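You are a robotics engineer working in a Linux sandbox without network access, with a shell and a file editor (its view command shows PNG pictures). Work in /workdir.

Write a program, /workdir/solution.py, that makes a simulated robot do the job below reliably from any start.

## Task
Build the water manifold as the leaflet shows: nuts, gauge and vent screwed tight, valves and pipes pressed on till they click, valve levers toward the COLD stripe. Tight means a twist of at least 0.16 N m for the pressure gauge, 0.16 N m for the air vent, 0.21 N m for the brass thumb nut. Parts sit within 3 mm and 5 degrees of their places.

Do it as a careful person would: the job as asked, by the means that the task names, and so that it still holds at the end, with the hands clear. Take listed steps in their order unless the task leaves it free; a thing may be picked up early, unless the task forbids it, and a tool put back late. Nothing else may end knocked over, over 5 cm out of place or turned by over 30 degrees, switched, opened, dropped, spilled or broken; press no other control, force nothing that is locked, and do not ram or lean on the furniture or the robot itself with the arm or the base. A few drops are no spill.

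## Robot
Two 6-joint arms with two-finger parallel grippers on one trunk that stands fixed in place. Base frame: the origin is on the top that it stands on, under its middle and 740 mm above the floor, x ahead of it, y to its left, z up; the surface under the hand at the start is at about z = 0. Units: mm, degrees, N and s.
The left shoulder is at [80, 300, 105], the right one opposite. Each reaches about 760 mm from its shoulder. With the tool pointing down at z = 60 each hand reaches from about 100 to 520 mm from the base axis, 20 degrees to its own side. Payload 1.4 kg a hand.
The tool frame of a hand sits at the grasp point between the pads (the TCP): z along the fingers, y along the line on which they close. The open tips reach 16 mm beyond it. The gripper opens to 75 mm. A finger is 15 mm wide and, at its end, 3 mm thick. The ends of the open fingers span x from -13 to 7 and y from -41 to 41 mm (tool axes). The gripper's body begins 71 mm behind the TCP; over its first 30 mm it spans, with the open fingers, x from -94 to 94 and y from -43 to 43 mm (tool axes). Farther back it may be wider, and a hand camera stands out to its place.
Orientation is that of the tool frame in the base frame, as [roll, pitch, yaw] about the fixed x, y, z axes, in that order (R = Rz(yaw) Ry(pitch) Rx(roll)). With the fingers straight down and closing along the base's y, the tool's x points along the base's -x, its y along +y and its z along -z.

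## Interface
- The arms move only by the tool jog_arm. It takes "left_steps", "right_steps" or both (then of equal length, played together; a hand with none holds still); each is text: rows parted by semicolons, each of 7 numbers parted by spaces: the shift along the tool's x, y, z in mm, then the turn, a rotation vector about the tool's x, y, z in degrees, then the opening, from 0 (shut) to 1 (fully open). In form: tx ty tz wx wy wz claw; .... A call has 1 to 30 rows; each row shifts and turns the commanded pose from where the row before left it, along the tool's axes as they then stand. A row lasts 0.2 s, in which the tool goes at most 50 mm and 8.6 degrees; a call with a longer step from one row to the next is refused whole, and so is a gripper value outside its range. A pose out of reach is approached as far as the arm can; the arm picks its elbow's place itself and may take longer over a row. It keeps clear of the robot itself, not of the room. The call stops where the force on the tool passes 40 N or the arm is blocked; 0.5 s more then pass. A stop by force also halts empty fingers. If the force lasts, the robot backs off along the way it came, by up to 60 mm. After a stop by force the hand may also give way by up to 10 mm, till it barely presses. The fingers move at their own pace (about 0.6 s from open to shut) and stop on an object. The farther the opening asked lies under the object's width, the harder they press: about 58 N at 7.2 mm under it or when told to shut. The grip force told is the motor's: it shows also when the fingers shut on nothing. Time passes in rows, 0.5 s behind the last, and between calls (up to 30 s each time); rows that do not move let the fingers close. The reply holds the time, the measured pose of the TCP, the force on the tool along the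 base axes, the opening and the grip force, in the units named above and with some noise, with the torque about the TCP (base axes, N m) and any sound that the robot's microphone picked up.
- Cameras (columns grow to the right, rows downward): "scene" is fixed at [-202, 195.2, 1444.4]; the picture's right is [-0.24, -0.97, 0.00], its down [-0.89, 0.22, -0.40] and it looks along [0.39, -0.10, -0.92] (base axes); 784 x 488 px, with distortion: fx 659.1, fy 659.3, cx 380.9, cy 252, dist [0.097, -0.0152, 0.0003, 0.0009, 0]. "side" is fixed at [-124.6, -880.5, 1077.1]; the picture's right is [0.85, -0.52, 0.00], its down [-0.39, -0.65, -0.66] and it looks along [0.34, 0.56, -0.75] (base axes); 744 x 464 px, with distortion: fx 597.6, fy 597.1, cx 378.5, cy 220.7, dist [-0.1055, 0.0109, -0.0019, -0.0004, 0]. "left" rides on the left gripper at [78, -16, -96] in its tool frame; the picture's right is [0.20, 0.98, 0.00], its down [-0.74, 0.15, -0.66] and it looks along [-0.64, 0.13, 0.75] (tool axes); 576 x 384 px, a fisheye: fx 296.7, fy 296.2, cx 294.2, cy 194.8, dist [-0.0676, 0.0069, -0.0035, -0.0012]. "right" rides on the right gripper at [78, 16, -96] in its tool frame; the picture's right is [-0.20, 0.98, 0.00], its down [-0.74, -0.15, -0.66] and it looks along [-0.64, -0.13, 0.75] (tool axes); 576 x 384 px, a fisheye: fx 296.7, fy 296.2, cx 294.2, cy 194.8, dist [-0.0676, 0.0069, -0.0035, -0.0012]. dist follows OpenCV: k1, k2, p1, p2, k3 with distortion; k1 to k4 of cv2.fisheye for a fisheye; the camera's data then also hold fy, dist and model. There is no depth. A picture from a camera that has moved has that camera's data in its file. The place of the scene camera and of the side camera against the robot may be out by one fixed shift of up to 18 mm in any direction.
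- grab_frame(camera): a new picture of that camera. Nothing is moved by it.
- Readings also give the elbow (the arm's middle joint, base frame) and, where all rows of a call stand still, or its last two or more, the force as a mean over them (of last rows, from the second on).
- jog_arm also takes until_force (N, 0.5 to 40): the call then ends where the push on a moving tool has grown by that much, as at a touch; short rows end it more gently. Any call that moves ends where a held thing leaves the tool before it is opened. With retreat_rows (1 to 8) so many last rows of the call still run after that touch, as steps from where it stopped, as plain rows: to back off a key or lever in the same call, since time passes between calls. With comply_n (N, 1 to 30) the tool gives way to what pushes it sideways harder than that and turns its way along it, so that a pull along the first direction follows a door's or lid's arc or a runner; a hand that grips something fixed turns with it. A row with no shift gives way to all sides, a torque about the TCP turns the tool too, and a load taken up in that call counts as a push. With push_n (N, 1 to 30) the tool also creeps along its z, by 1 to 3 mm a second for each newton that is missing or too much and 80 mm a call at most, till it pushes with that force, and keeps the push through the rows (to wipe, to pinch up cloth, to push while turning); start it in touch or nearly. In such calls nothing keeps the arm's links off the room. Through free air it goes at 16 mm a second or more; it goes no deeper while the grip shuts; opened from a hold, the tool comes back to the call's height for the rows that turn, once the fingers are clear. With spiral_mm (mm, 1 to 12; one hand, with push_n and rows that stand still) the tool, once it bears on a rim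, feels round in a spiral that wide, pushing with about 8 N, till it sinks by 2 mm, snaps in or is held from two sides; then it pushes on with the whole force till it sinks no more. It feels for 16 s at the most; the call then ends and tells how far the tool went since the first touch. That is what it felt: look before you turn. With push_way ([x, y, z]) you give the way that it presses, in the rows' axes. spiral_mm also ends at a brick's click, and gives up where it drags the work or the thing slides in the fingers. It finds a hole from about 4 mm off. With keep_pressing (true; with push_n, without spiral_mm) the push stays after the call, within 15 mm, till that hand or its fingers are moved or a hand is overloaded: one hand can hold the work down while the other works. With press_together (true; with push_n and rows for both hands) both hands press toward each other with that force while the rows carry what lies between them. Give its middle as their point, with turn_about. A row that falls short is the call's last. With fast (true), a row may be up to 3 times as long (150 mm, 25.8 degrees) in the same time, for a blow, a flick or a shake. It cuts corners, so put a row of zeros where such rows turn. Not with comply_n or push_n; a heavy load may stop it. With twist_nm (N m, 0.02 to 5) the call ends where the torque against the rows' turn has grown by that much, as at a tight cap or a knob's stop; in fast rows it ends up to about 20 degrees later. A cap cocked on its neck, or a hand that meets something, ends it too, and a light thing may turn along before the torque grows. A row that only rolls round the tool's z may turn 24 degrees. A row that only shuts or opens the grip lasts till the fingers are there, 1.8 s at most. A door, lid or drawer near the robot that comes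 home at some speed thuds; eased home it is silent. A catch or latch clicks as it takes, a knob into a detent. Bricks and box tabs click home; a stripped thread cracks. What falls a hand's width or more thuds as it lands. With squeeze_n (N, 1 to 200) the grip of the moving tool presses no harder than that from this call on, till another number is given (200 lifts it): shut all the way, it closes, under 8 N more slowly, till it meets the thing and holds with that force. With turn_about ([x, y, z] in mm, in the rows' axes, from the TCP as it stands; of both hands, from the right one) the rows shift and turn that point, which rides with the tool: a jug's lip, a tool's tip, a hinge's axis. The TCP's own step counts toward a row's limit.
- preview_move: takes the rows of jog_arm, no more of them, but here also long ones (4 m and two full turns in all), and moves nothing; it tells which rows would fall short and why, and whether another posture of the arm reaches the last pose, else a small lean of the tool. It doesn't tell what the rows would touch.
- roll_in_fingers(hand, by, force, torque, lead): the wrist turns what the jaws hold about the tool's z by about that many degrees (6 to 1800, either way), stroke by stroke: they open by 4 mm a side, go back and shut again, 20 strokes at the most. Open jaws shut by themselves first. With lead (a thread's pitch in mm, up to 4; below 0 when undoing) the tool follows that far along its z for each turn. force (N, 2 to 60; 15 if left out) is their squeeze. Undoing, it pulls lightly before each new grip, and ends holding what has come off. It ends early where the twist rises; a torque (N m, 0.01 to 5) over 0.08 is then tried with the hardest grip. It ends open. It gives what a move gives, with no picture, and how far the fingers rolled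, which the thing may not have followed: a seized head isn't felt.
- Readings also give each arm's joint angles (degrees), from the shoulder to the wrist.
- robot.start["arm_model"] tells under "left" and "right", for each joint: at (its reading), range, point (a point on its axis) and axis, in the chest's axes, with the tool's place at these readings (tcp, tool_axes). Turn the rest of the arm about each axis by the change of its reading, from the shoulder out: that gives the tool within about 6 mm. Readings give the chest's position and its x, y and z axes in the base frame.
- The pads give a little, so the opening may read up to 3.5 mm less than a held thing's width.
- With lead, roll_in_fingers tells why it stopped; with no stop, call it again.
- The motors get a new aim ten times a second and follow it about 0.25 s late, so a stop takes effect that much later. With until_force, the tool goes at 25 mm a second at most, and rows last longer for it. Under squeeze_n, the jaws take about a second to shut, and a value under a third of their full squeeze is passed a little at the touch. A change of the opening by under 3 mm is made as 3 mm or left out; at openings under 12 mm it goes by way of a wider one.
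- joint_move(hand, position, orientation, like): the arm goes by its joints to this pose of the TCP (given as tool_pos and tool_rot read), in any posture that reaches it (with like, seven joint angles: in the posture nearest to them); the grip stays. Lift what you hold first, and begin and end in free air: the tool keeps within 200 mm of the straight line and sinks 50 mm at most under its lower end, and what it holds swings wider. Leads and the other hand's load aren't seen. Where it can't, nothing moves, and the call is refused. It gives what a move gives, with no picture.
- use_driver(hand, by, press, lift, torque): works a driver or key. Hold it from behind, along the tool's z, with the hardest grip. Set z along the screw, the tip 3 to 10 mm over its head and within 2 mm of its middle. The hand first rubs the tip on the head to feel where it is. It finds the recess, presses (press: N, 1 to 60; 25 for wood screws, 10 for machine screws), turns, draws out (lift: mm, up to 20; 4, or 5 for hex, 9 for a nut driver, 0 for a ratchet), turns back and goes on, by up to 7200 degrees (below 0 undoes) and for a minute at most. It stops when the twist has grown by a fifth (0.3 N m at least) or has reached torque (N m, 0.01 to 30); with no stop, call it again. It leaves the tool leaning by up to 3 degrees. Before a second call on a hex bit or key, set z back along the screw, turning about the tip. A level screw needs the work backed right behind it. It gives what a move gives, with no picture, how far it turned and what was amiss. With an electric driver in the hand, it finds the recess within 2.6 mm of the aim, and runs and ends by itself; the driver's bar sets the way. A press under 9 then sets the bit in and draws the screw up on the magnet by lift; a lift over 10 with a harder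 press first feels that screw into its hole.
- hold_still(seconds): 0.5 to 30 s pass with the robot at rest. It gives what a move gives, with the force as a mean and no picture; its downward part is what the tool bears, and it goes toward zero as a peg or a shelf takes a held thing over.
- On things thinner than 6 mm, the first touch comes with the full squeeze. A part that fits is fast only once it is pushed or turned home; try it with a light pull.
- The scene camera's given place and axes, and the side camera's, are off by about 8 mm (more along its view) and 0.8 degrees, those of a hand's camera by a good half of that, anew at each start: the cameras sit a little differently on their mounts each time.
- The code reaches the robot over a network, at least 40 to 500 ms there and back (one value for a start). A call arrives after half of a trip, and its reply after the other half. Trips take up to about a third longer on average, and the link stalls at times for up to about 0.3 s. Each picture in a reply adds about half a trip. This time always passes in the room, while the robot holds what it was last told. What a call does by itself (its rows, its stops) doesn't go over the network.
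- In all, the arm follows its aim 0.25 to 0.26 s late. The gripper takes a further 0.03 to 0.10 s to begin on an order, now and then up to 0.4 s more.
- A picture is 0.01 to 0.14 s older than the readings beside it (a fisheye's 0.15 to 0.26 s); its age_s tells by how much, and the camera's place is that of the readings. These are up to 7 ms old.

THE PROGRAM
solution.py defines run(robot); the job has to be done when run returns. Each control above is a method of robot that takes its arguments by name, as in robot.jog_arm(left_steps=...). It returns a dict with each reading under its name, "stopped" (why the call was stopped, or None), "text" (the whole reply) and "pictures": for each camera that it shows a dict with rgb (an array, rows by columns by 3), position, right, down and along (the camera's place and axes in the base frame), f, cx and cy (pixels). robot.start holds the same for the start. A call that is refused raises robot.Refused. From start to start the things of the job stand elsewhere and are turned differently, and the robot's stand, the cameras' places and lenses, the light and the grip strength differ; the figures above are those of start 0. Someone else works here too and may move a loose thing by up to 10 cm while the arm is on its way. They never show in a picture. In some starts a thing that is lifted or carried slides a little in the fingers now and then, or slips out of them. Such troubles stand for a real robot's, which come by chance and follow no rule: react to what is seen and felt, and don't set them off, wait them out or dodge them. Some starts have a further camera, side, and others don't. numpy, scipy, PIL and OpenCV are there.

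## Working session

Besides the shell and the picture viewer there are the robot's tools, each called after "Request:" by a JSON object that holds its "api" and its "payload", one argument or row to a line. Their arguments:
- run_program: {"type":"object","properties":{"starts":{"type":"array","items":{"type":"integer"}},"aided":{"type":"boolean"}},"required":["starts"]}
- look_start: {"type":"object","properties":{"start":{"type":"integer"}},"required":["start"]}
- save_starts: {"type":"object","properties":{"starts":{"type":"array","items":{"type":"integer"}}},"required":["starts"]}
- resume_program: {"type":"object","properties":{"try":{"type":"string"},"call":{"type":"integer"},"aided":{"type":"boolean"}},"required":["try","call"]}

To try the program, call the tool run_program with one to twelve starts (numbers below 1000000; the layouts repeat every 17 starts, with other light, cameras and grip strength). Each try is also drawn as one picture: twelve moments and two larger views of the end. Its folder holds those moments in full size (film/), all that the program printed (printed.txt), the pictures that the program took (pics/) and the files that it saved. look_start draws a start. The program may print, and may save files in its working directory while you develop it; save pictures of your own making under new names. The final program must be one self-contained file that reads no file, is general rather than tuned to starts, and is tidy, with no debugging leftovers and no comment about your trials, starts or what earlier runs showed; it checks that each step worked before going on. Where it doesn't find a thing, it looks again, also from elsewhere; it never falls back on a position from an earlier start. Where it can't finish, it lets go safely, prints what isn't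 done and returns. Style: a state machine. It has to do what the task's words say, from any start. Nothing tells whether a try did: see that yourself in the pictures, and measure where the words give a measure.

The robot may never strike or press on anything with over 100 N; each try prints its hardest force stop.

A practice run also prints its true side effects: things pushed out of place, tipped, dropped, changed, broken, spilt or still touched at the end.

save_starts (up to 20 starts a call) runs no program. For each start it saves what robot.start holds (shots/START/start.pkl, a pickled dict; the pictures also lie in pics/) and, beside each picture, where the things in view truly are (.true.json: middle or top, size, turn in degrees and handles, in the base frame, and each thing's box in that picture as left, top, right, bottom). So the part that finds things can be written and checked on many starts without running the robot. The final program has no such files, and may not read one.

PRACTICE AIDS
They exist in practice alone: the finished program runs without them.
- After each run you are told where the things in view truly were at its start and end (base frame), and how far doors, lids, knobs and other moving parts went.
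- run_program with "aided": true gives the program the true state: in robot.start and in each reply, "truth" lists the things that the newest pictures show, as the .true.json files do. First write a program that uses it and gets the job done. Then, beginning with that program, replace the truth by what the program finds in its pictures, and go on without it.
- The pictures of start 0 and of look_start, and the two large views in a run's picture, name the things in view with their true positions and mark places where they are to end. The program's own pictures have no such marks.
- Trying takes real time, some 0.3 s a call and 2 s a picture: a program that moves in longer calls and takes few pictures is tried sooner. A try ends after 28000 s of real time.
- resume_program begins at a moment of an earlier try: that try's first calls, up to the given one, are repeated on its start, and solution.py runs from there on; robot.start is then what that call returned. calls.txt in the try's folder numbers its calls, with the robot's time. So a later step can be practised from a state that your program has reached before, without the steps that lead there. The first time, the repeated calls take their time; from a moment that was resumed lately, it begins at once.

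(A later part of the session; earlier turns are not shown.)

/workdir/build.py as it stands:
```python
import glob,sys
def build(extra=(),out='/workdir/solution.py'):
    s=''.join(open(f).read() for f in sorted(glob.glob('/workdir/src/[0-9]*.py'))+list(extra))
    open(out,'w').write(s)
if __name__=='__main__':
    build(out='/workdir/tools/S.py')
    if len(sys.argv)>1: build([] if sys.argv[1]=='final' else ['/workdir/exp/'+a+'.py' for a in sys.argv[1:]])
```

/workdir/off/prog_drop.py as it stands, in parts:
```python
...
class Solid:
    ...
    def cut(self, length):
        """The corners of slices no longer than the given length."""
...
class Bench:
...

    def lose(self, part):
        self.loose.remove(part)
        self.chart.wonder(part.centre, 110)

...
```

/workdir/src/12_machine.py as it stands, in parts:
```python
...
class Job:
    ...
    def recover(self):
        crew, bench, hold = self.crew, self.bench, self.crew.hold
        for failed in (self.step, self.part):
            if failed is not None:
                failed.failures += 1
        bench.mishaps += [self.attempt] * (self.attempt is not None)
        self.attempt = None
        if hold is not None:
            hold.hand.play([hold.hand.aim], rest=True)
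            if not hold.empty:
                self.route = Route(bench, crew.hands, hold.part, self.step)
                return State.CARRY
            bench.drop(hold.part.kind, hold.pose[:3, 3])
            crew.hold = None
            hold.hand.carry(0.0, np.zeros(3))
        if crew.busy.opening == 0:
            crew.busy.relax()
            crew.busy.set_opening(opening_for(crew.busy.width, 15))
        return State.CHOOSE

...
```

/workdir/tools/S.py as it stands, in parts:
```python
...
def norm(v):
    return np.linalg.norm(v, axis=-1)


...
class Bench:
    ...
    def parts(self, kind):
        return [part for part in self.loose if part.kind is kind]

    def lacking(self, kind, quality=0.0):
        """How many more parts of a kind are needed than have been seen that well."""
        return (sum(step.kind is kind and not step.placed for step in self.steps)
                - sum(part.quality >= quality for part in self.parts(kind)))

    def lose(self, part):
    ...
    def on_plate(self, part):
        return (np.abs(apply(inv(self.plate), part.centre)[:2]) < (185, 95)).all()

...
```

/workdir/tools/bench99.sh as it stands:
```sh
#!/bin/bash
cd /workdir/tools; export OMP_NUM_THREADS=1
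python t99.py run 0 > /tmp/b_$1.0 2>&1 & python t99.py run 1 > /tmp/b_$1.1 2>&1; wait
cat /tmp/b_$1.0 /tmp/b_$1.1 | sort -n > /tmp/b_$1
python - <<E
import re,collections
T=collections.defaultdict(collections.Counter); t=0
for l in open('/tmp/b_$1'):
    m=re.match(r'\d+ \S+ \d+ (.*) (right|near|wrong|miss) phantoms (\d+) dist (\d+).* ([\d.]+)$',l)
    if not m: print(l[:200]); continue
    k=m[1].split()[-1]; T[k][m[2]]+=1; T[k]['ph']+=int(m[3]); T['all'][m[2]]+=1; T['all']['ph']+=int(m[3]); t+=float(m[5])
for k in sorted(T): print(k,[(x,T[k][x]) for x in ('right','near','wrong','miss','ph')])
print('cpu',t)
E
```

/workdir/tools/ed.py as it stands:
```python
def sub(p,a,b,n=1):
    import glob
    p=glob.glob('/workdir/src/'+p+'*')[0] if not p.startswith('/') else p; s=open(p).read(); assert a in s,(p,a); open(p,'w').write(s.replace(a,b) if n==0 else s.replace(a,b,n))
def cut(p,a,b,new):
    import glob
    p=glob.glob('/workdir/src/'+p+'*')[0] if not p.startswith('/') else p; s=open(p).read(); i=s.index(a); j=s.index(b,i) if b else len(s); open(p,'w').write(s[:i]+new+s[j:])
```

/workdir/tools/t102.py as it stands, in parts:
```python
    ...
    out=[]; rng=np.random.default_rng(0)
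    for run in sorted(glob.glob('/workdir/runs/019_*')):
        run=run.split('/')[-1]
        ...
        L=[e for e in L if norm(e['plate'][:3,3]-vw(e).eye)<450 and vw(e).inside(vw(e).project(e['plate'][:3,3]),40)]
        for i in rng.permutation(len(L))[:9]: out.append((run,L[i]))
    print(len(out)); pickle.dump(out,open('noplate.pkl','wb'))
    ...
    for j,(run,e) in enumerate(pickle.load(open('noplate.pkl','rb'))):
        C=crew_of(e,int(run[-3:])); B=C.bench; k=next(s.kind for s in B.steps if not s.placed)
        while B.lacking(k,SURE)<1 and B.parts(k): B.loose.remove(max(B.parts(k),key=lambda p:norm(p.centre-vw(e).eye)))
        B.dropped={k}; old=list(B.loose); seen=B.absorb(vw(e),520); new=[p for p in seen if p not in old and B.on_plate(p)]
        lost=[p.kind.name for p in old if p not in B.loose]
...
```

```bash
cd /workdir/tools; ls -la ../runs/*/log.pkl | awk '{print $9}' | cut -d/ -f3 | cut -c1-3 | uniq -c; python - <<'EOF'
s=open('t102.py').read()
s=s.replace("glob.glob('/workdir/runs/019_*')","glob.glob('/workdir/runs/02[01]_*')").replace("[:9]: out","[:5]: out")
s=s.replace("new=[p for p in seen if p not in old and B.on_plate(p)]","new=[p for p in seen if p not in old and B.on_plate(p) and not any(p.kind.name.split()[-1] in t['name'] and norm(p.centre-t['centre'])<30 for t in e['truth'])]")
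s=s.replace("k=next(s.kind for s in B.steps if not s.placed)","k=B.steps[e['step']].kind")
open('t102.py','w').write(s)
EOF
python t102.py collect; cp t102.py /tmp/oldS/; export OMP_NUM_THREADS=1; (cd /tmp/oldS; python t102.py run > /tmp/np_old 2>&1) & python t102.py run > /tmp/np_new 2>&1; wait; echo OLD; cut -c1-170 /tmp/np_old; echo NEW; cut -c1-170 /tmp/np_new
```

```text
      1 003
      1 004
     12 005
      1 006
      3 008
      2 009
     12 010
      3 011
      4 012
      6 017
      1 018
     12 020
     12 021
120
OLD
0 020_start300 88 blue valve [('vent', [-15.0, 58.0, 24.0], 0.19)] lost ['vent']
1 020_start300 114 blue valve [('clamp', [-3.0, -48.0, 12.0], 0.21)] lost []
3 020_start300 107 blue valve [('vent', [-34.0, 85.0, 18.0], 0.42)] lost []
5 020_start301 90 gauge [('gauge', [-39.0, -6.0, 48.0], 0.14)] lost []
6 020_start301 96 gauge [('clamp', [-15.0, 49.0, 12.0], 0.23)] lost []
7 020_start301 91 gauge [('clamp', [-6.0, 37.0, 22.0], 0.15)] lost ['clamp']
8 020_start301 78 vent [('clamp', [20.0, -70.0, 40.0], 0.23)] lost []
12 020_start302 93 blue valve [('blue valve', [2.0, -2.0, 46.0], 0.28)] lost ['clamp']
17 020_start303 131 blue valve [('clamp', [79.0, -49.0, 12.0], 0.14)] lost ['clamp']
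20 020_start304 96 red valve [('clamp', [4.0, -48.0, 12.0], 0.21)] lost []
22 020_start304 92 red valve [('clamp', [-53.0, -47.0, 12.0], 0.19), ('clamp', [78.0, -48.0, 12.0], 0.15)] lost []
28 020_start305 111 blue valve [] lost ['nut']
29 020_start305 65 gauge [('clamp', [48.0, 48.0, 12.0], 0.18)] lost []
31 020_start306 62 red valve [('clamp', [-155.0, -15.0, 6.0], 0.15)] lost []
34 020_start306 72 red valve [('clamp', [-172.0, 10.0, 21.0], 0.21)] lost []
35 020_start307 98 red valve [('clamp', [62.0, -27.0, 12.0], 0.13)] lost []
37 020_start307 57 blue valve [('clamp', [25.0, -21.0, 23.0], 0.11), ('clamp', [62.0, 48.0, 12.0], 0.17)] lost []
41 020_start308 42 red valve [('clamp', [52.0, -55.0, 21.0], 0.25), ('clamp', [-22.0, 21.0, 20.0], 0.2), ('clamp', [-71.0, -53.0, 17.0], 0.24)] lost []
42 020_start308 47 red valve [] lost ['nut']
44 020_start308 48 red valve [] lost ['clamp']
45 020_start309 54 vent [('clamp', [-56.0, -15.0, 26.0], 0.18), ('clamp', [-50.0, 81.0, 27.0], 0.17), ('clamp', [52.0, 62.0, 12.0], 0.15)] lost []
48 020_start309 122 blue valve [] lost ['vent', 'clamp']
50 020_start310 104 blue valve [('clamp', [65.0, -48.0, 12.0], 0.22)] lost []
52 020_start310 117 blue valve [('clamp', [18.0, -52.0, 17.0], 0.16), ('clamp', [-80.0, -47.0, 12.0], 0.14), ('clamp', [25.0, 22.0, 21.0], 0.12)] lost []
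53 020_start310 107 blue valve [] lost ['vent']
57 020_start311 97 red valve [('blue pipe', [0.0, -67.0, 8.0], 0.72), ('gauge', [141.0, 23.0, 25.0], 0.35)] lost ['gauge']
58 020_start311 47 blue valve [('clamp', [-60.0, -49.0, 12.0], 0.15)] lost []
59 020_start311 104 red valve [('clamp', [-11.0, -50.0, 13.0], 0.2)] lost []
63 021_start320 59 red valve [] lost ['vent']
67 021_start321 99 gauge [] lost ['clamp']
73 021_start322 118 clamp [('clamp', [77.0, 20.0, 6.0], 0.16)] lost []
74 021_start322 67 nut [] lost ['vent']
75 021_start323 72 blue valve [('clamp', [-155.0, 9.0, 11.0], 0.38)] lost ['clamp', 'gauge']
79 021_start323 101 blue valve [('clamp', [-155.0, 6.0, 6.0], 0.18)] lost []
82 021_start324 41 red valve [('clamp', [-79.0, -48.0, 12.0], 0.14), ('clamp', [70.0, -48.0, 12.0], 0.08)] lost []
83 021_start324 99 blue valve [('clamp', [-52.0, 81.0, 28.0], 0.16)] lost ['gauge', 'red valve', 'clamp']
84 021_start324 84 red valve [('clamp', [-13.0, 49.0, 12.0], 0.19), ('gauge', [-106.0, 60.0, 28.0], 0.28)] lost ['vent', 'clamp']
89 021_start325 50 vent [] lost ['vent']
90 021_start326 63 nut [('clamp', [-74.0, 33.0, 12.0], 0.15)] lost []
91 021_start326 65 nut [('clamp', [8.0, -47.0, 12.0], 0.17), ('clamp', [8.0, -47.0, 12.0], 0.17), ('clamp', [39.0, 29.0, 20.0], 0.18)] lost ['gauge']
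92 021_start326 60 nut [('clamp', [37.0, -58.0, 27.0], 0.35), ('gauge', [-4.0, 12.0, 24.0], 0.12)] lost ['clamp']
93 021_start326 71 nut [] lost ['clamp', 'clamp', 'clamp']
96 021_start327 45 blue valve [] lost ['gauge']
98 021_start327 101 red valve [] lost ['blue valve']
99 021_start327 129 blue valve [('clamp', [-4.0, -50.0, 12.0], 0.18), ('clamp', [7.0, 32.0, 21.0], 0.13)] lost ['clamp']
100 021_start328 58 red valve [('clamp', [18.0, 23.0, 21.0], 0.15)] lost []
102 021_start328 75 red valve [] lost ['clamp']
104 021_start328 67 red valve [] lost ['clamp', 'vent']
110 021_start330 110 clamp [('clamp', [-64.0, 7.0, 41.0], 0.18)] lost ['gauge']
111 021_start330 77 clamp [] lost ['vent']
112 021_start330 105 clamp [] lost ['clamp']
116 021_start331 78 red valve [] lost ['vent']
117 021_start331 110 blue valve [] lost ['gauge', 'clamp']
118 021_start331 111 blue valve [] lost ['clamp']
Counter({'seen': 445, 'pics': 120, 'ph': 50, 'lost': 40}) 233.41664602
NEW
0 020_start300 88 blue valve [('vent', [-14.0, 60.0, 25.0], 0.56)] lost ['vent']
3 020_start300 107 blue valve [('vent', [-34.0, 85.0, 18.0], 0.49)] lost []
8 020_start301 78 vent [('clamp', [46.0, -49.0, 12.0], 0.58)] lost []
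11 020_start302 44 clamp [('clamp', [-142.0, 48.0, 41.0], 0.51), ('clamp', [41.0, -22.0, 29.0], 0.63), ('clamp', [-54.0, -14.0, 65.0], 0.37)] lost []
12 020_start302 93 blue valve [('blue valve', [2.0, -2.0, 47.0], 0.49)] lost ['clamp']
13 020_start302 95 blue valve [] lost ['clamp']
14 020_start302 94 blue valve [('vent', [-3.0, 14.0, 23.0], 0.58)] lost ['clamp']
20 020_start304 96 red valve [('clamp', [66.0, -22.0, 62.0], 0.54)] lost []
28 020_start305 111 blue valve [] lost ['nut']
34 020_start306 72 red valve [('clamp', [-162.0, 11.0, 13.0], 0.56)] lost []
35 020_start307 98 red valve [('clamp', [62.0, -27.0, 12.0], 0.36)] lost []
37 020_start307 57 blue valve [('clamp', [72.0, 18.0, 52.0], 0.82)] lost []
41 020_start308 42 red valve [('clamp', [-55.0, 13.0, 26.0], 0.48), ('clamp', [32.0, 12.0, 26.0], 0.41)] lost []
42 020_start308 47 red valve [] lost ['nut']
44 020_start308 48 red valve [] lost ['clamp']
45 020_start309 54 vent [('clamp', [-56.0, 15.0, 48.0], 0.47)] lost []
47 020_start309 125 blue valve [] lost ['gauge']
48 020_start309 122 blue valve [('clamp', [-39.0, 18.0, 51.0], 0.77)] lost ['gauge', 'vent', 'clamp']
52 020_start310 117 blue valve [('clamp', [-25.0, -50.0, 77.0], 0.37)] lost []
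53 020_start310 107 blue valve [] lost ['vent']
56 020_start311 76 red valve [] lost ['clamp']
57 020_start311 97 red valve [] lost ['gauge']
59 020_start311 104 red valve [('clamp', [-16.0, -50.0, 13.0], 0.39)] lost ['gauge']
63 021_start320 59 red valve [] lost ['vent']
67 021_start321 99 gauge [('clamp', [28.0, -18.0, 53.0], 0.83)] lost []
74 021_start322 67 nut [] lost ['gauge', 'vent']
75 021_start323 72 blue valve [] lost ['clamp', 'gauge']
79 021_start323 101 blue valve [('clamp', [-162.0, -19.0, 11.0], 0.54)] lost []
83 021_start324 99 blue valve [] lost ['gauge', 'clamp']
84 021_start324 84 red valve [] lost ['vent']
91 021_start326 65 nut [('clamp', [-76.0, -47.0, 12.0], 0.51)] lost ['gauge']
92 021_start326 60 nut [('clamp', [32.0, -7.0, 53.0], 0.42)] lost ['clamp']
93 021_start326 71 nut [] lost ['gauge']
94 021_start326 133 clamp [] lost ['gauge']
96 021_start327 45 blue valve [] lost ['gauge']
99 021_start327 129 blue valve [('clamp', [2.0, -50.0, 12.0], 0.58)] lost ['clamp']
100 021_start328 58 red valve [('clamp', [10.0, 26.0, 18.0], 0.75)] lost []
102 021_start328 75 red valve [] lost ['clamp']
104 021_start328 67 red valve [] lost ['vent']
110 021_start330 110 clamp [('clamp', [-44.0, 31.0, 17.0], 0.49), ('clamp', [67.0, -52.0, 17.0], 0.52), ('clamp', [-40.0, -76.0, 53.0], 0.52)] lost ['gauge']
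111 021_start330 77 clamp [] lost ['vent']
112 021_start330 105 clamp [] lost ['clamp']
114 021_start330 116 clamp [] lost ['gauge']
116 021_start331 78 red valve [] lost ['vent']
117 021_start331 110 blue valve [] lost ['vent', 'gauge', 'clamp']
118 021_start331 111 blue valve [] lost ['clamp']
Counter({'seen': 443, 'pics': 120, 'lost': 40, 'ph': 27}) 277.617622
```

```bash
cd /workdir; cat src/10_skills.py
```

```text
# ------------------------------------------------------------------- moving, looking, gripping

SLIDES = np.array([twist([x, 0, z, 0, angle, 0])
                   for x, z, angle in grid(range(-9, 10, 3), range(-6, 16, 3), range(-24, 25, 6))])


@dataclass
class Hold:
    """A part between the fingers of a hand, with its pose in the tool's frame and how well it shows.

    Until it has been seen there, it may also sit in one of the poses maybe.
    """
    hand: Hand
    part: Part
    grasp: np.ndarray
    width: float
    score: float = 1.0
    span: float = 0.0
    maybe: tuple = ()

    @property
    def pose(self):
        return self.hand.tool @ self.grasp

    @property
    def empty(self):
        return self.hand.width < 0.5 * self.width

    def tool_for(self, pose):
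        return pose @ inv(self.grasp)


class Crew:
    """Both hands at the bench. Only one is busy at a time, while the other waits high up."""

    def __init__(self, robot):
        self.robot, self.bench = robot, Bench()
        self.hands = [Hand(robot, name) for name in SIDE]
        self.busy, self.hold, self.floor = self.hands[0], None, 130.0
        self.chance, self.plate_confirmed = np.random.default_rng(0), False

    def other(self, hand):
        return self.hands[hand is self.hands[0]]

    def terrain(self, hand, without=()):
        return Terrain(self.bench.heights(without), hand.arm, self.floor)

    def load(self, hand):
        return apply(self.hold.grasp, self.hold.part.kind.hull) if self.hold and self.hold.hand is hand else None

    def go(self, hand, q, opening=None):
        """Takes an arm to a posture by a free way, where its fingers are to have the given opening.

        An arm that has been waiting is anchored first, since any stop changes the commanded poses of both.
        """
        if q is not PARKED:
            self.park(self.other(hand))
            if hand is not self.busy:
                hand.anchor()
            self.busy = hand
        terrain, load = self.terrain(hand), self.load(hand)
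        if opening is not None and (terrain.admits(hand.q[None], opening, NEAR)[0] or opening < hand.opening):
            hand.opening = opening
        width = round(hand.width) if load is not None else hand.opening
        path = find_path(terrain, hand.q, q, width, load)
        if path is None:
            raise Setback(f"the {hand.name} arm has no free way")
        hand.follow(path, lambda postures: terrain.admits(postures, width, ROOMY, load), 80 if load is None else 42)
        if opening is not None and hand.opening != opening:
            hand.set_opening(opening)

    def park(self, hand):
        if np.abs(hand.q - PARKED).max() > 8:
            self.go(hand, PARKED)

    def go_above(self, hand, tool, opening=None):
        """Goes to just short of a pose that is to be reached with a run-up. Empty fingers open fully if they can."""
        q = hand.joints_for(tool, -1.0) - DOWNWARD * FRICTION_LEAD * RUN_UP[0]
        q = np.clip(q, LIMITS[:, 0] + 1.5, LIMITS[:, 1] - 1.5)
        if opening is not None and self.terrain(hand).admits(q[None], FULL_OPENING, NEAR)[0]:
            opening = FULL_OPENING
        self.go(hand, q, opening)

    def go_and_face(self, hands, target, distances, steepness, bearing=None):
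        """Points the camera of the first of these hands that can at a target, and returns that hand."""
        heights = self.bench.heights()
        for distance, hand in itertools.product(distances, hands):
            q, steep = viewpoints(hand.arm, target, distance)
            load, terrain = self.load(hand), Terrain(heights, hand.arm, self.floor)
            ok = terrain.admits(q, FULL_OPENING, WIDE, load) & (hand.arm.room(q) > 4) & (steep < 62)
            if ok.any():
                q, eyes = q[ok], (hand.arm.frames(q[ok])[-1] @ hand.mount)[:, :3, 3]
                sight = target + unit(eyes - target)[:, None] * np.arange(40, 160, 10)[:, None]
                cost = (8 * np.abs(steep[ok] - steepness) + 0.1 * travel_cost(q, hand.q)
                        + 400 * (heights[cells(sight[..., :2])] > sight[..., 2]).any(1)
                        + 120 * ~terrain.admits(q, FULL_OPENING, ROOMY, load))
                if bearing is not None:
                    cost += 4 * np.abs(wrap(heading(target - eyes) - heading(target - shoulder(hand.side)) - bearing))
                for posture in q[np.argsort(cost)][:12:4]:
                    if find_path(terrain, hand.q, posture, FULL_OPENING, load) is not None:
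                        self.go(hand, posture, FULL_OPENING if load is None else None)
                        return hand
        return None

    def go_exploring(self):
        """Takes a camera to where it sees most of what is of interest. Returns its hand, if there is any such."""
        chart, heights, best = self.bench.chart, self.bench.heights(), (1.2, None, None)
        interest = cv2.blur(chart.interest * (heights[::CHART_STEP, ::CHART_STEP] < 170), (4, 4))[::4, ::4]
        points, weights = CHART[::4, ::4][interest > 0.04], interest[interest > 0.04] ** 1.5
        for hand in self.hands if len(points) else ():
            q = np.vstack([self.chance.uniform([-110, -40, 30, 0, 30, -115], [110, 50, 140, 86, 150, 115], (2500, 6)),
                           viewpoints(hand.arm, points[weights.argmax()], 300)[0][::3]])
            q = q[Terrain(heights, hand.arm, self.floor).admits(q, FULL_OPENING, ROOMY)][-900:]
            if len(q):
                gains = hand.coverage(q, points) @ weights
                gains /= 1 + travel_cost(q, hand.q) / 3000 + 0.5 * (hand is not self.busy)
                best = max(best, (gains.max(), hand, q[gains.argmax()]), key=lambda option: option[0])
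        _, hand, q = best
        if hand is not None:
            chart.interest *= 1 - 0.5 * np.vstack([hand.coverage(q[None], row) for row in CHART])
            self.go(hand, q, FULL_OPENING)
        return hand

    def overview(self, picture):
        """The view of the fixed camera, in which the robot is left out."""
        view = View(picture, given_pose(picture), wood_tone([picture["rgb"]]))
        view.cover = [(STAND, np.eye(4))] + [body for hand in self.hands for body in arm_bodies(hand.side, hand.q)]
        return view

    def view_of(self, hand, picture, q, slack):
        view = hand.view_of(picture, q, slack)
        view.cover += [(STAND, np.eye(4)), *arm_bodies(-hand.side, PARKED)]
        return view

    def look(self, hand):
        """A new view from a hand's camera, in which a part that the hand holds has been found anew."""
        view = self.view_of(hand, hand.picture(), hand.q, hand.slack)
        if self.load(hand) is not None:
            self.feel(view)
            view.cover.append((self.hold.part.kind.solids, self.hold.pose))
        return view

    def feel(self, view):
        """Measures how the held part sits between the fingers, where it may have slid."""
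        hold, kind, tool = self.hold, self.hold.part.kind, self.hold.hand.tool
        if hold.empty:
            raise Setback(f"the {kind.name} has slipped out")
        others = self.bench.bodies()

        def fitted(pose):
            lever = np.eye(6)
            lever[:3, 3:] = np.radians(np.cross(np.eye(3), apply(inv(pose), tool[:3, 3])).T)
            prior = lever.T @ belief(pose, (2.0, 0.6, 2.0), (1.5, 2.0, 1.5 if kind.radius > 50 else 3.0), tool) @ lever
            return fit(view, kind.solids, pose, prior, others, (12, 7, 4, 2, 2))

        found = max((fitted(tool @ grasp) for grasp in (hold.grasp, *hold.maybe)), key=lambda each: each.score)
        if found.score < min(hold.score - 0.08, 0.55):
            poses = tool @ SLIDES @ hold.grasp
            votes = Evidence(view).weigh(kind, poses)[0][:, 0]
            slid = max((fitted(pose) for pose in poses[np.argsort(-votes)[:9:3]]), key=lambda each: each.score)
            found = slid if slid.score > found.score + 0.08 else found
        hold.grasp, hold.score, hold.maybe = inv(tool) @ found.pose, found.score, ()

    def take(self, part, plan, terrain):
        """From just above a part, goes down, shuts the fingers on it and lifts it."""
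        kind, hand, width = part.kind, plan.hand, plan.width
        planned = part.askew(plan.skew) @ plan.hold
        tool, above = shift(z=-part.sunk) @ planned, hovering(hand.arm, planned, top_of(kind, part.pose))
        hand.opening = widest_opening(terrain, planned, width)
        hand.settle(above, 2.0)
        stopped = hand.glide(tool) or hand.tool[2, 3] - tool[2, 3] > 3 and hand.glide(tool)
        blocked = bool(stopped) or hand.tool[2, 3] - tool[2, 3] > 5
        off = untwist(inv(hand.tool) @ tool) * [1, 0, 1, 0, 1, 0]
        if not blocked:
            hand.set_opening(0)
        if blocked or not -5 < hand.width - width < 4 + 3 * plan.makeshift:
            part.quality = 0.0
            self.withdraw(hand, widest_opening(terrain, planned, max(width, hand.width * (not blocked))), above)
            raise Setback(f"the fingers did not get hold of the {kind.name}")
        self.bench.loose.remove(part)
        self.hold = Hold(hand, part, twist(off) @ inv(plan.hold), hand.width)
        self.hold.maybe = (twist(off) @ inv(planned) @ part.pose,) if plan.skew.any() else ()
        hand.carry(kind.weight, apply(self.hold.grasp, kind.middle))
        clear = lifted(tool, draw_of(part)) if part.hole else above
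        part.hole, part.handled = None, True
        if hand.glide(clear, 12, rest=True):
            raise Setback(f"the {kind.name} does not come up")

    def drag(self, hand, part, tools):
        """Draws a part along with shut fingers that run through these poses."""
        before, after = leaned(hand.arm, shift(z=top_of(part.kind, part.pose) + 12) @ tools[[0, -1]])
        self.go(hand, hand.joints_for(before, 0.0), 0)
        part.move(shift(*0.85 * (tools[-1] - tools[0])[:3, 3]) @ part.pose, 0.0)
        part.handled = True
        if not hand.glide(tools[0], 6):
            hand.sweep(tools, 2.0)
        hand.glide(after, rest=True)

    def withdraw(self, hand, opening, above):
        """Opens the fingers gently and lifts them clear."""
        hand.relax()
        hand.set_opening(opening)
        hand.carry(0.0, np.zeros(3))
        hand.glide(above, 10, rest=True)

    def release(self, without=()):
        """Lets go of the held part where it is."""
        hand, kind, width, pose = self.hold.hand, self.hold.part.kind, self.hold.width, self.hold.pose
        self.hold = None
        opening = widest_opening(self.terrain(hand, without), lifted(hand.tool, GRIP_SLACK), width)
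        self.withdraw(hand, opening, hovering(hand.arm, hand.tool, top_of(kind, pose)))

    def let_go(self):
        """Lowers a part that is still held onto whatever is under it, and opens the fingers."""
        if self.hold is not None:
            hand, part = self.hold.hand, self.hold.part
            points = apply(self.hold.pose, part.kind.hull)
            fall = (points[:, 2] - self.bench.heights()[cells(points[:, :2])]).min()
            with contextlib.suppress(Setback):
                hand.glide(shift(z=-max(fall, 0)) @ hand.tool, 10)
            part.move(self.hold.pose, 0.0)
            self.bench.loose.append(part)
            self.release([part])

    def set_down(self, pose, rest):
        """Takes the held part to a pose on the table, after a look that the place is free, and lets go."""
        hold, hand, part = self.hold, self.hold.hand, self.hold.part
        self.go_above(hand, leaned(hand.arm, lifted(hold.tool_for(pose), 12)))
        self.bench.absorb(self.look(hand), 260)
        if grown(self.bench.heights(), 8)[cells(apply(pose, part.kind.hull)[:, :2])].max() > 1:
            raise Setback(f"the place for the {part.kind.name} is not free")
        hand.settle(lifted(hold.tool_for(pose), 7), 4.5)
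        hand.glide(lifted(hold.tool_for(pose), -1.5), 4)
        stays = np.allclose(pose, rest)
        part.move(shift(*(hold.pose - pose)[:2, 3]) @ rest, SURE if stays else 0.0)
        self.bench.loose.append(part)
        self.release([part])
```

```bash
cd /workdir; cat > /tmp/e1.py <<'EOF'
from ed import *
sub('08','''        """How many more parts of a kind are needed than have been seen that well."""
        return (sum(step.kind is kind and not step.placed for step in self.steps)
                - sum(part.quality >= quality for part in self.parts(kind)))
''','''        """How many more parts of a kind are needed than have been seen that well and may not be mere shadows."""
        return (sum(step.kind is kind and not step.placed for step in self.steps)
                - sum(part.quality >= quality and (part.handled or part.failures < 3) for part in self.parts(kind)))
''')
sub('12',"""            crew.hold = None
            hold.hand.carry""","""            crew.hold, self.picks = None, 0
            hold.hand.carry""")
EOF
PYTHONPATH=tools python /tmp/e1.py && python build.py; cat tools/all.sh; sed -n '/def search(self)/,/def search_anew/p' src/12_machine.py
```

```text
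#!/bin/bash
# all.sh JOBS FLAG starts...   (runs the program as built with 'lab' only)
j=$1; f=$2; shift 2; cd /workdir/tools; mkdir -p ../off; cat ../src/[0-9]*.py ../exp/lab.py > ../off/prog.py
printf '%s\n' "$@" | xargs -P $j -I{} sh -c "PROG=/workdir/off/prog.py nice -n 19 timeout 3000 python world.py {} $f > ../off/{}.out 2>&1"
    def search(self):
        bench, hand = self.bench, self.crew.go_exploring()
        if hand is not None:
            bench.absorb(self.crew.look(hand), 560)
            return State.CHOOSE
        self.crew.floor = KNOWN_FLOOR
        if self.part is not None and (self.part.quality > 0 or not self.part.failures):
            return self.fetch()
        self.part = next((part for part in bench.loose if part not in self.inspected and part.failures < 2
                          and (part.quality < SURE or bench.lacking(part.kind) < 0)), None)
        return self.search_anew() if self.part is None else State.INSPECT

    def search_anew(self):
```

```bash
cd /workdir; cat src/11_joints.py
```

```text
# ------------------------------------------------------------------------- making the joints

OFFSETS = grid(*[np.arange(-6, 6.1, 0.5)] * 2)
PRESSES, THUMB_PRESSES = (22.0, 29.0, 36.0), (26.0, 34.0, 50.0)
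LEVER_YAWS = np.arange(-70, 71, 10)
LONGEST_STROKE, TRIAL_STROKE, RUNNING_TWIST, ALIGN_LOSS = 205.0, 56.0, 0.3, 1.5


class Groping:
    """Where a hole may lie about the place at which it was seen, given where a part has not gone in."""

    def __init__(self, play, sight):
        along = OFFSETS @ unit(sight[:2])
        spread = (along / 1.5) ** 2 + (norm(OFFSETS) ** 2 - along ** 2) / 1.1 ** 2
        self.play, self.chances = play, (1 + spread / 4) ** -3.0

    def best(self):
        return OFFSETS[(sigmoid((self.play - norm(OFFSETS[:, None] - OFFSETS)) / 0.45) @ self.chances).argmax()]

    def missed(self, offset):
        self.chances *= 1 - 0.85 * sigmoid((self.play - norm(OFFSETS - offset)) / 0.35)


class Fitter(Crew):
    """A crew that can bring parts onto their seats and make them fast."""

    def sight_seat(self, view, step):
        """A step's seat as a close view has it, which is what counts for the hand that took the view."""
        bench = self.bench
        found = fit(view, bench.assembly([step]), bench.plate, belief(bench.plate, (3, 3, 1.5), (0.3, 0.3, 0.8)),
                    [part.body for part in bench.loose], (12, 7, 4, 2, 2))
        if found.score < 0.36:
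            if not self.plate_confirmed:
                raise Astray("the plate is not where it was")
            return bench.plate @ step.seat
        bench.plate = levelled(bench.plate @ twist(0.4 * untwist(inv(bench.plate) @ found.pose)))
        if step.carrier is None:
            return found.pose @ step.seat
        kind, carrier = step.carrier.kind, found.pose @ step.carrier.seat
        prior = belief(carrier, (0.5, 0.5, 0.15), (0.1, 0.1, 2.0 if kind.radius < 50 else 0.15))
        rest = [(bench.assembly([step, step.carrier]), found.pose)]
        refined = fit(view, kind.solids, carrier, prior, rest, (5, 3, 2))
        return (refined.pose if refined.score > 0.4 else carrier) @ inv(step.carrier.seat) @ step.seat

    def see_placed(self, step):
        """What the busy hand's camera makes of a placed part, and how far off it is. A valve may be turned."""
        view = self.look(self.busy)
        pose, evidence = self.sight_seat(view, step) @ shift(z=step.rise), Evidence(view)
        fits = [fit(view, step.kind.solids, T, belief(T, (1.5, 1.5, 3.0), (1.0, 1.0, 4.0)), self.bench.bodies([step]),
                    (8, 5, 3, 2)) for T in pose @ turn("z", LEVER_YAWS if step.kind in VALVES.values() else [0])]
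        sighting = max((Sighting(evidence, step.kind, found) for found in fits), key=lambda each: each.worth)
        return sighting, untwist(inv(pose) @ sighting.pose)

    def foot(self, seat):
        """Where the held part's foot is, from its seat along the world's axes."""
        return (self.hold.pose - seat)[:3, 3]

    def peck(self, joint, seat, groping):
        """Tries once to lower the held part onto its seat. Returns the seat as felt, or None."""
        hand, offset = self.hold.hand, groping.best()
        tool = shift(*offset) @ self.hold.tool_for(seat)
        hand.settle(shift(z=joint.entry + 3) @ tool, 1.2)
        hand.glide(shift(z=joint.probe) @ tool, 3.5)
        foot = self.foot(seat)
        groping.missed(foot[:2])
        if foot[2] < joint.caught and norm(foot[:2] - offset) < joint.play + 4:
            return shift(*foot[:2]) @ seat
        self.back_off(joint, tool)
        return None

    def back_off(self, joint, tool):
        self.hold.hand.glide(leaned(self.hold.hand.arm, shift(z=joint.entry + 8) @ tool), 6)

    def lay(self, step, seat):
        """Lowers a part that is in its guides all the way. Tells whether it stays on its seat."""
        self.hold.hand.glide(shift(z=-2) @ self.hold.tool_for(seat @ shift(step.joint.bias)), 5)
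        step.fast = self.foot(seat)[2] < 8
        return step.fast

    def bear_down(self, hand, point, forces, slipped):
        """Presses harder and harder at a point of the tool until something clicks, and tells whether it did."""
        clicks, last = hand.clicks, 4.0
        for force in forces:
            stopped = hand.exert(-UP * np.linspace(last, force, 5)[1:, None], point)
            last = force
            if stopped or hand.clicks > clicks or slipped():
                break
        if not stopped:
            hand.exert(-UP * np.linspace(last, 0, 3)[1:, None], point)
        return hand.clicks > clicks

    def press(self, step, seat):
        """Presses the held part home, or leaves that to the fingertips if the hand leans too much for it.

        A valve that slides all the way and does not click is upside down.
        """
        hold, hand, clicks = self.hold, self.hold.hand, self.hold.hand.clicks
        hand.glide(shift(z=1) @ hold.tool_for(seat), 4)
        step.fast, slack = hand.clicks > clicks, self.foot(seat)[2] < 3.5 and not step.kind.round
        if step.fast or tilt_of(hand.tool) > 26:
            return True
        point = apply(hold.grasp, step.kind.middle * UP)
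        step.fast = self.bear_down(hand, point, PRESSES, lambda: self.foot(seat)[2] < -11)
        if slack and not step.fast:
            self.back_off(step.joint, hold.tool_for(seat))
            hold.grasp = hold.grasp @ step.kind.over
            hold.part.turn_by(step.kind.over)
            raise Setback(f"the {step.kind.name} is upside down")
        return True

    def face_thread(self, step):
        """Turns the held part's frame to where the longest first stroke begins."""
        hold, seat = self.hold, self.bench.plate @ step.seat @ shift(z=step.rise)
        start, span = longest_arc(self.terrain(hold.hand), seat, inv(hold.grasp), hold.width,
                                  top_of(step.kind, seat), step.joint.entry + 6 - step.rise)
        hold.grasp, hold.span = hold.grasp @ turn("z", -start), np.clip(span, 10, LONGEST_STROKE)

    def screw_on(self, step, seat):
        """Gives the held part its first turn, and tells by a light pull whether the thread has taken it."""
        hold, hand = self.hold, self.hold.hand
        turns = np.linspace(0, hold.span, int(hold.span / 8) + 2)
        hand.sweep(hold.tool_for(shift(z=step.rise) @ seat @ turn("z", -turns)), 3.0)
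        before = hand.tool
        if hold.span > 140:
            hand.glide(leaned(hand.arm, shift(z=6.5) @ before), 3)
            if hand.tool[2, 3] - before[2, 3] > 3.8:
                hand.glide(leaned(hand.arm, shift(z=step.joint.entry + 8 - step.rise) @ before), 6)
                raise Setback(f"the thread has not taken the {step.kind.name}")
        step.turned = hold.span
        return True

    def face_step(self, hand, step, above, opening):
        """Goes above a placed part with empty fingers, and returns its seat as seen from there."""
        self.go_above(hand, above, opening)
        seat = self.sight_seat(self.look(hand), step)
        hand.opening = opening
        return seat

    def come_over(self, step, holds, widths, height, extra_costs, opening=None, yaws=(0,)):
        """Brings empty fingers to a height over the hold that suits a placed part best at all these yaws.

        Returns the hand, its pose for that hold at the first yaw, and the hold.
        """
        tools = self.bench.plate @ step.seat @ turn("z", yaws)[:, None] @ holds
        terrains = [self.terrain(hand, [step]) for hand in self.hands]
        costs = np.array([pose_costs(terrain, lifted(tools, GRIP_SLACK), widths, 0.0, height).max(0) + extra_costs
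                          + 3 * (hand is not self.busy) for hand, terrain in zip(self.hands, terrains)])
        if costs.min() >= NEVER:
            raise Setback(f"no finger gets to the {step.kind.name}")
        k, best = np.unravel_index(costs.argmin(), costs.shape)
        if opening is None:
            opening = min(widest_opening(terrains[k], tool, widths[best]) for tool in tools[:, best])
        seat = self.face_step(self.hands[k], step, shift(z=height) @ tools[0, best], opening)
        tool = seat @ turn("z", yaws[0]) @ holds[best]
        self.hands[k].settle(shift(z=height) @ tool, 1.5)
        return self.hands[k], tool, holds[best]

    def thumb(self, step):
        """Presses a placed part home from above with the fingertips, which stay apart over a valve's bore."""
        yaw, tilt = grid(range(0, 360, 15), (0, 8, 16, 24, 32)).T
        holds = shift(z=step.kind.top) @ turn("z", yaw) @ turn("y", 180 - tilt) @ shift(*-FINGERTIP)
        height, opening = step.joint.entry + 4, 0 if step.kind.round else 14
        hand, tool, _ = self.come_over(step, holds, opening, height, tilt / 6, opening)
        clicks = hand.clicks
        hand.glide(tool, 4)
        step.fast = hand.clicks > clicks or self.bear_down(hand, FINGERTIP, THUMB_PRESSES, lambda: False)
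        hand.set_opening(0)
        hand.glide(shift(z=height) @ tool, 8, rest=True)
        hand.set_opening(opening_for(30, WIDE_GAP))

    def align(self, step):
        """Turns a valve on its stub until its lever points straight at the cold stripe."""
        kind = step.kind
        yaws = np.linspace(step.skew, -np.sign(step.skew) * ALIGN_LOSS, 6 + int(abs(step.skew) / 8))
        costs = np.where(tilt_of(kind.grips) < 21, 2 * (kind.widths - kind.widths[0]), NEVER)
        hand, tool, hold = self.come_over(step, kind.grips, kind.widths, 34.0, costs, yaws=yaws)
        opening = hand.opening
        try:
            if not hand.glide(tool):
                hand.set_opening(0)
                start, centre = hand.tool, apply(hand.tool @ inv(hold), 44 * UP)
                hand.sweep(np.array([turned_about(centre, (yaw - step.skew) * UP) @ start for yaw in yaws]))
        finally:
            self.withdraw(hand, opening, hovering(hand.arm, hand.tool, top_of(kind, self.bench.plate @ step.seat)))

    def best_strokes(self, step):
        """The hand and the hold that turn a placed part the farthest at a stroke, and that arc."""
        kind, options = step.kind, []
        seat = self.bench.plate @ step.seat @ shift(z=GRIP_SLACK)
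        for hand in self.hands:
            terrain = self.terrain(hand, [step])
            for hold, width in zip(kind.grips, kind.widths):
                if tilt_of(hold) < 21:
                    start, span = longest_arc(terrain, seat, hold, width, top_of(kind, seat) + step.rise, step.rise)
                    span = min(span, LONGEST_STROKE)
                    merit = span - 3 * tilt_of(hold) + 10 * (hand is self.busy)
                    options += [(merit, hand, turn("z", start) @ hold, width, span)] * bool(span >= 30)
        if not options:
            raise Setback(f"no hand can turn the {kind.name}")
        return max(options, key=lambda option: option[0])[1:]

    def screw_down(self, step):
        """Runs a placed part down its thread, stroke by stroke, until it withstands the twist time and again.

        The reckoned torque is noisy, so a stall counts for less while the thread has not had its full turns.
        Fingers that go on for long after those are slipping on a tight part.
        """
        hand, hold, width, span = self.best_strokes(step)
        terrain, joint = self.terrain(hand, [step]), step.joint

        def tools(seat, turns):
            return shift(z=step.rise) @ seat @ turn("z", -turns) @ hold

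        def above(tool):
            return hovering(hand.arm, tool, top_of(step.kind, seat) + step.rise)

        seat, stalls = self.bench.plate @ step.seat, 0
        opening = min(widest_opening(terrain, lifted(tool, GRIP_SLACK), width)
                      for tool in tools(seat, np.linspace(0, span, 24)))
        seen = self.face_step(hand, step, above(tools(seat, 0.0)), opening)
        seat = shift(z=1) @ seen
        hand.settle(above(tools(seat, 0.0)), 1.8)
        try:
            hand.glide(tools(seat, 0.0))
            for _ in range(int(max(joint.degrees - step.turned, 0) / span) + 26):
                arc = min(span, joint.degrees - 25 - step.turned)
                trial = stalls > 0 or arc < 30
                angles = np.linspace(0, min(span, TRIAL_STROKE), 28) if trial else np.linspace(0, arc, int(arc / 8) + 2)
                twist_nm = joint.twist if trial else RUNNING_TWIST
                reached, stalled = self.stroke(hand, tools(seat, angles), twist_nm, trial)
                if abs(hand.width - width) > 5:
                    raise Setback(f"the {step.kind.name} is not between the fingers")
                step.turned, stalls = step.turned + reached, (stalls + 1) * stalled
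                beyond, felt = step.turned - joint.degrees, hand.tool @ inv(hold)
                step.fast = beyond > 420 or beyond > -25 and stalls >= 4 or beyond > -400 and stalls >= 8
                if step.fast:
                    break
                drift = np.r_[0.35 * (felt - seat)[:2, 3], 0.5 * (step.rise - (felt - seen)[2, 3])]
                if not stalled and norm(drift[:2]) < 1.4:
                    seat = shift(*np.clip((seat - seen)[:3, 3] + drift, (-4, -4, -2), 4)) @ seen
                hand.opening = opening
                hand.sweep(tools(seat, np.r_[np.linspace(max(reached, 8), 6, int(reached / 15) + 2), 2, 0]), fast=True)
        finally:
            self.withdraw(hand, opening, above(hand.tool))

    @staticmethod
    def stroke(hand, tools, twist_nm, with_care):
        """Shuts the fingers and turns them through poses. Returns how far they got, and whether they stalled."""
        hand.opening = 0
        if with_care:
            hand.set_opening(0)
        stopped = hand.sweep(tools, 2.0, twist_nm=twist_nm) or ""
        first, middle, now = (heading(T[:3, 1]) for T in (tools[0], tools[len(tools) // 2], hand.tool))
        return max(wrap(first - middle) + wrap(middle - now), 0), "torque" in stopped or "twist" in stopped
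```

```bash
cd /workdir; cat > /tmp/e1.py <<'EOF'
from ed import *
cut('08','''        """How many more parts of a kind are needed''','''    def lose(self, part):''','''        """How many more parts of a kind are needed than have been seen that well.

        One that has escaped the fingers time and again may be a mere shadow, and is left out for a while.
        """
        return (sum(step.kind is kind and not step.placed for step in self.steps)
                - sum(part.quality >= quality and (part.handled or part.failures % 4 < 3) for part in self.parts(kind)))

''')
EOF
PYTHONPATH=tools python /tmp/e1.py && python build.py; awk 'length>120{print FILENAME": "FNR}' src/*.py; cat src/[0-9]*.py exp/lab.py exp/drop.py > off/prog_drop.py; cd tools; (PROG=/workdir/off/prog_drop.py timeout 560 python world.py 2 n > ../off/2.out 2>&1 &) ; timeout 560 ./all.sh 1 n 5; cd ..; tail -3 off/5.out off/2.out | cut -c1-400; grep -h "##" off/5/say.txt off/2/say.txt | cut -c1-160
```

```text
[260]   ## Setback dropped on purpose 
[282]   ## Setback dropped on purpose 
[368]   ## Setback dropped on purpose 
[379]   ## Setback the nut is not made out 
[382]   ## Setback the nut is not made out 
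[408]   ## Setback dropped on purpose 
[500]   ## Setback dropped on purpose 
[589]   ## Setback dropped on purpose 
[711]   ## Setback dropped on purpose 
[734]   ## Setback dropped on purpose 
[871]   ## Setback dropped on purpose 
[894]   ## Setback dropped on purpose 
tail: option used in invalid context -- 3
```

```bash
cd /workdir; for n in 5 2; do tail -n 4 off/$n.out | cut -c1-500; tail -n 2 off/$n/say.txt; done; pgrep -fa world.py; python build.py lab quiet; python -c "import ast;ast.parse(open('solution.py').read())"; cp -r src old/src_022; wc solution.py
```

```text
The manifold is built.
RESULT 5 robot 1798s calls 670 real 140s bad []0 setbacks 0 hits 9 stops 11 torques [0.41, 0.41, 0.47, 0.45]
[1794] FINISH 18:blue pipe 
[1798] END cpu 141 MB 229 pics 154
Not done: the blue pipe of panel 99 is not fitted.
Not done: the blue pipe of panel 99 is not fitted.
Not done: the blue pipe of panel 99 is not fitted.
RESULT 2 robot 948s calls 382 real 99s bad ['clamp:loose', 'clamp:loose', 'nut:loose']15 setbacks 12 hits 0 stops 10 torques []
[943] FINISH 8:red valve 
[948] END cpu 106 MB 259 pics 116
  3238  19382 163206 solution.py
```

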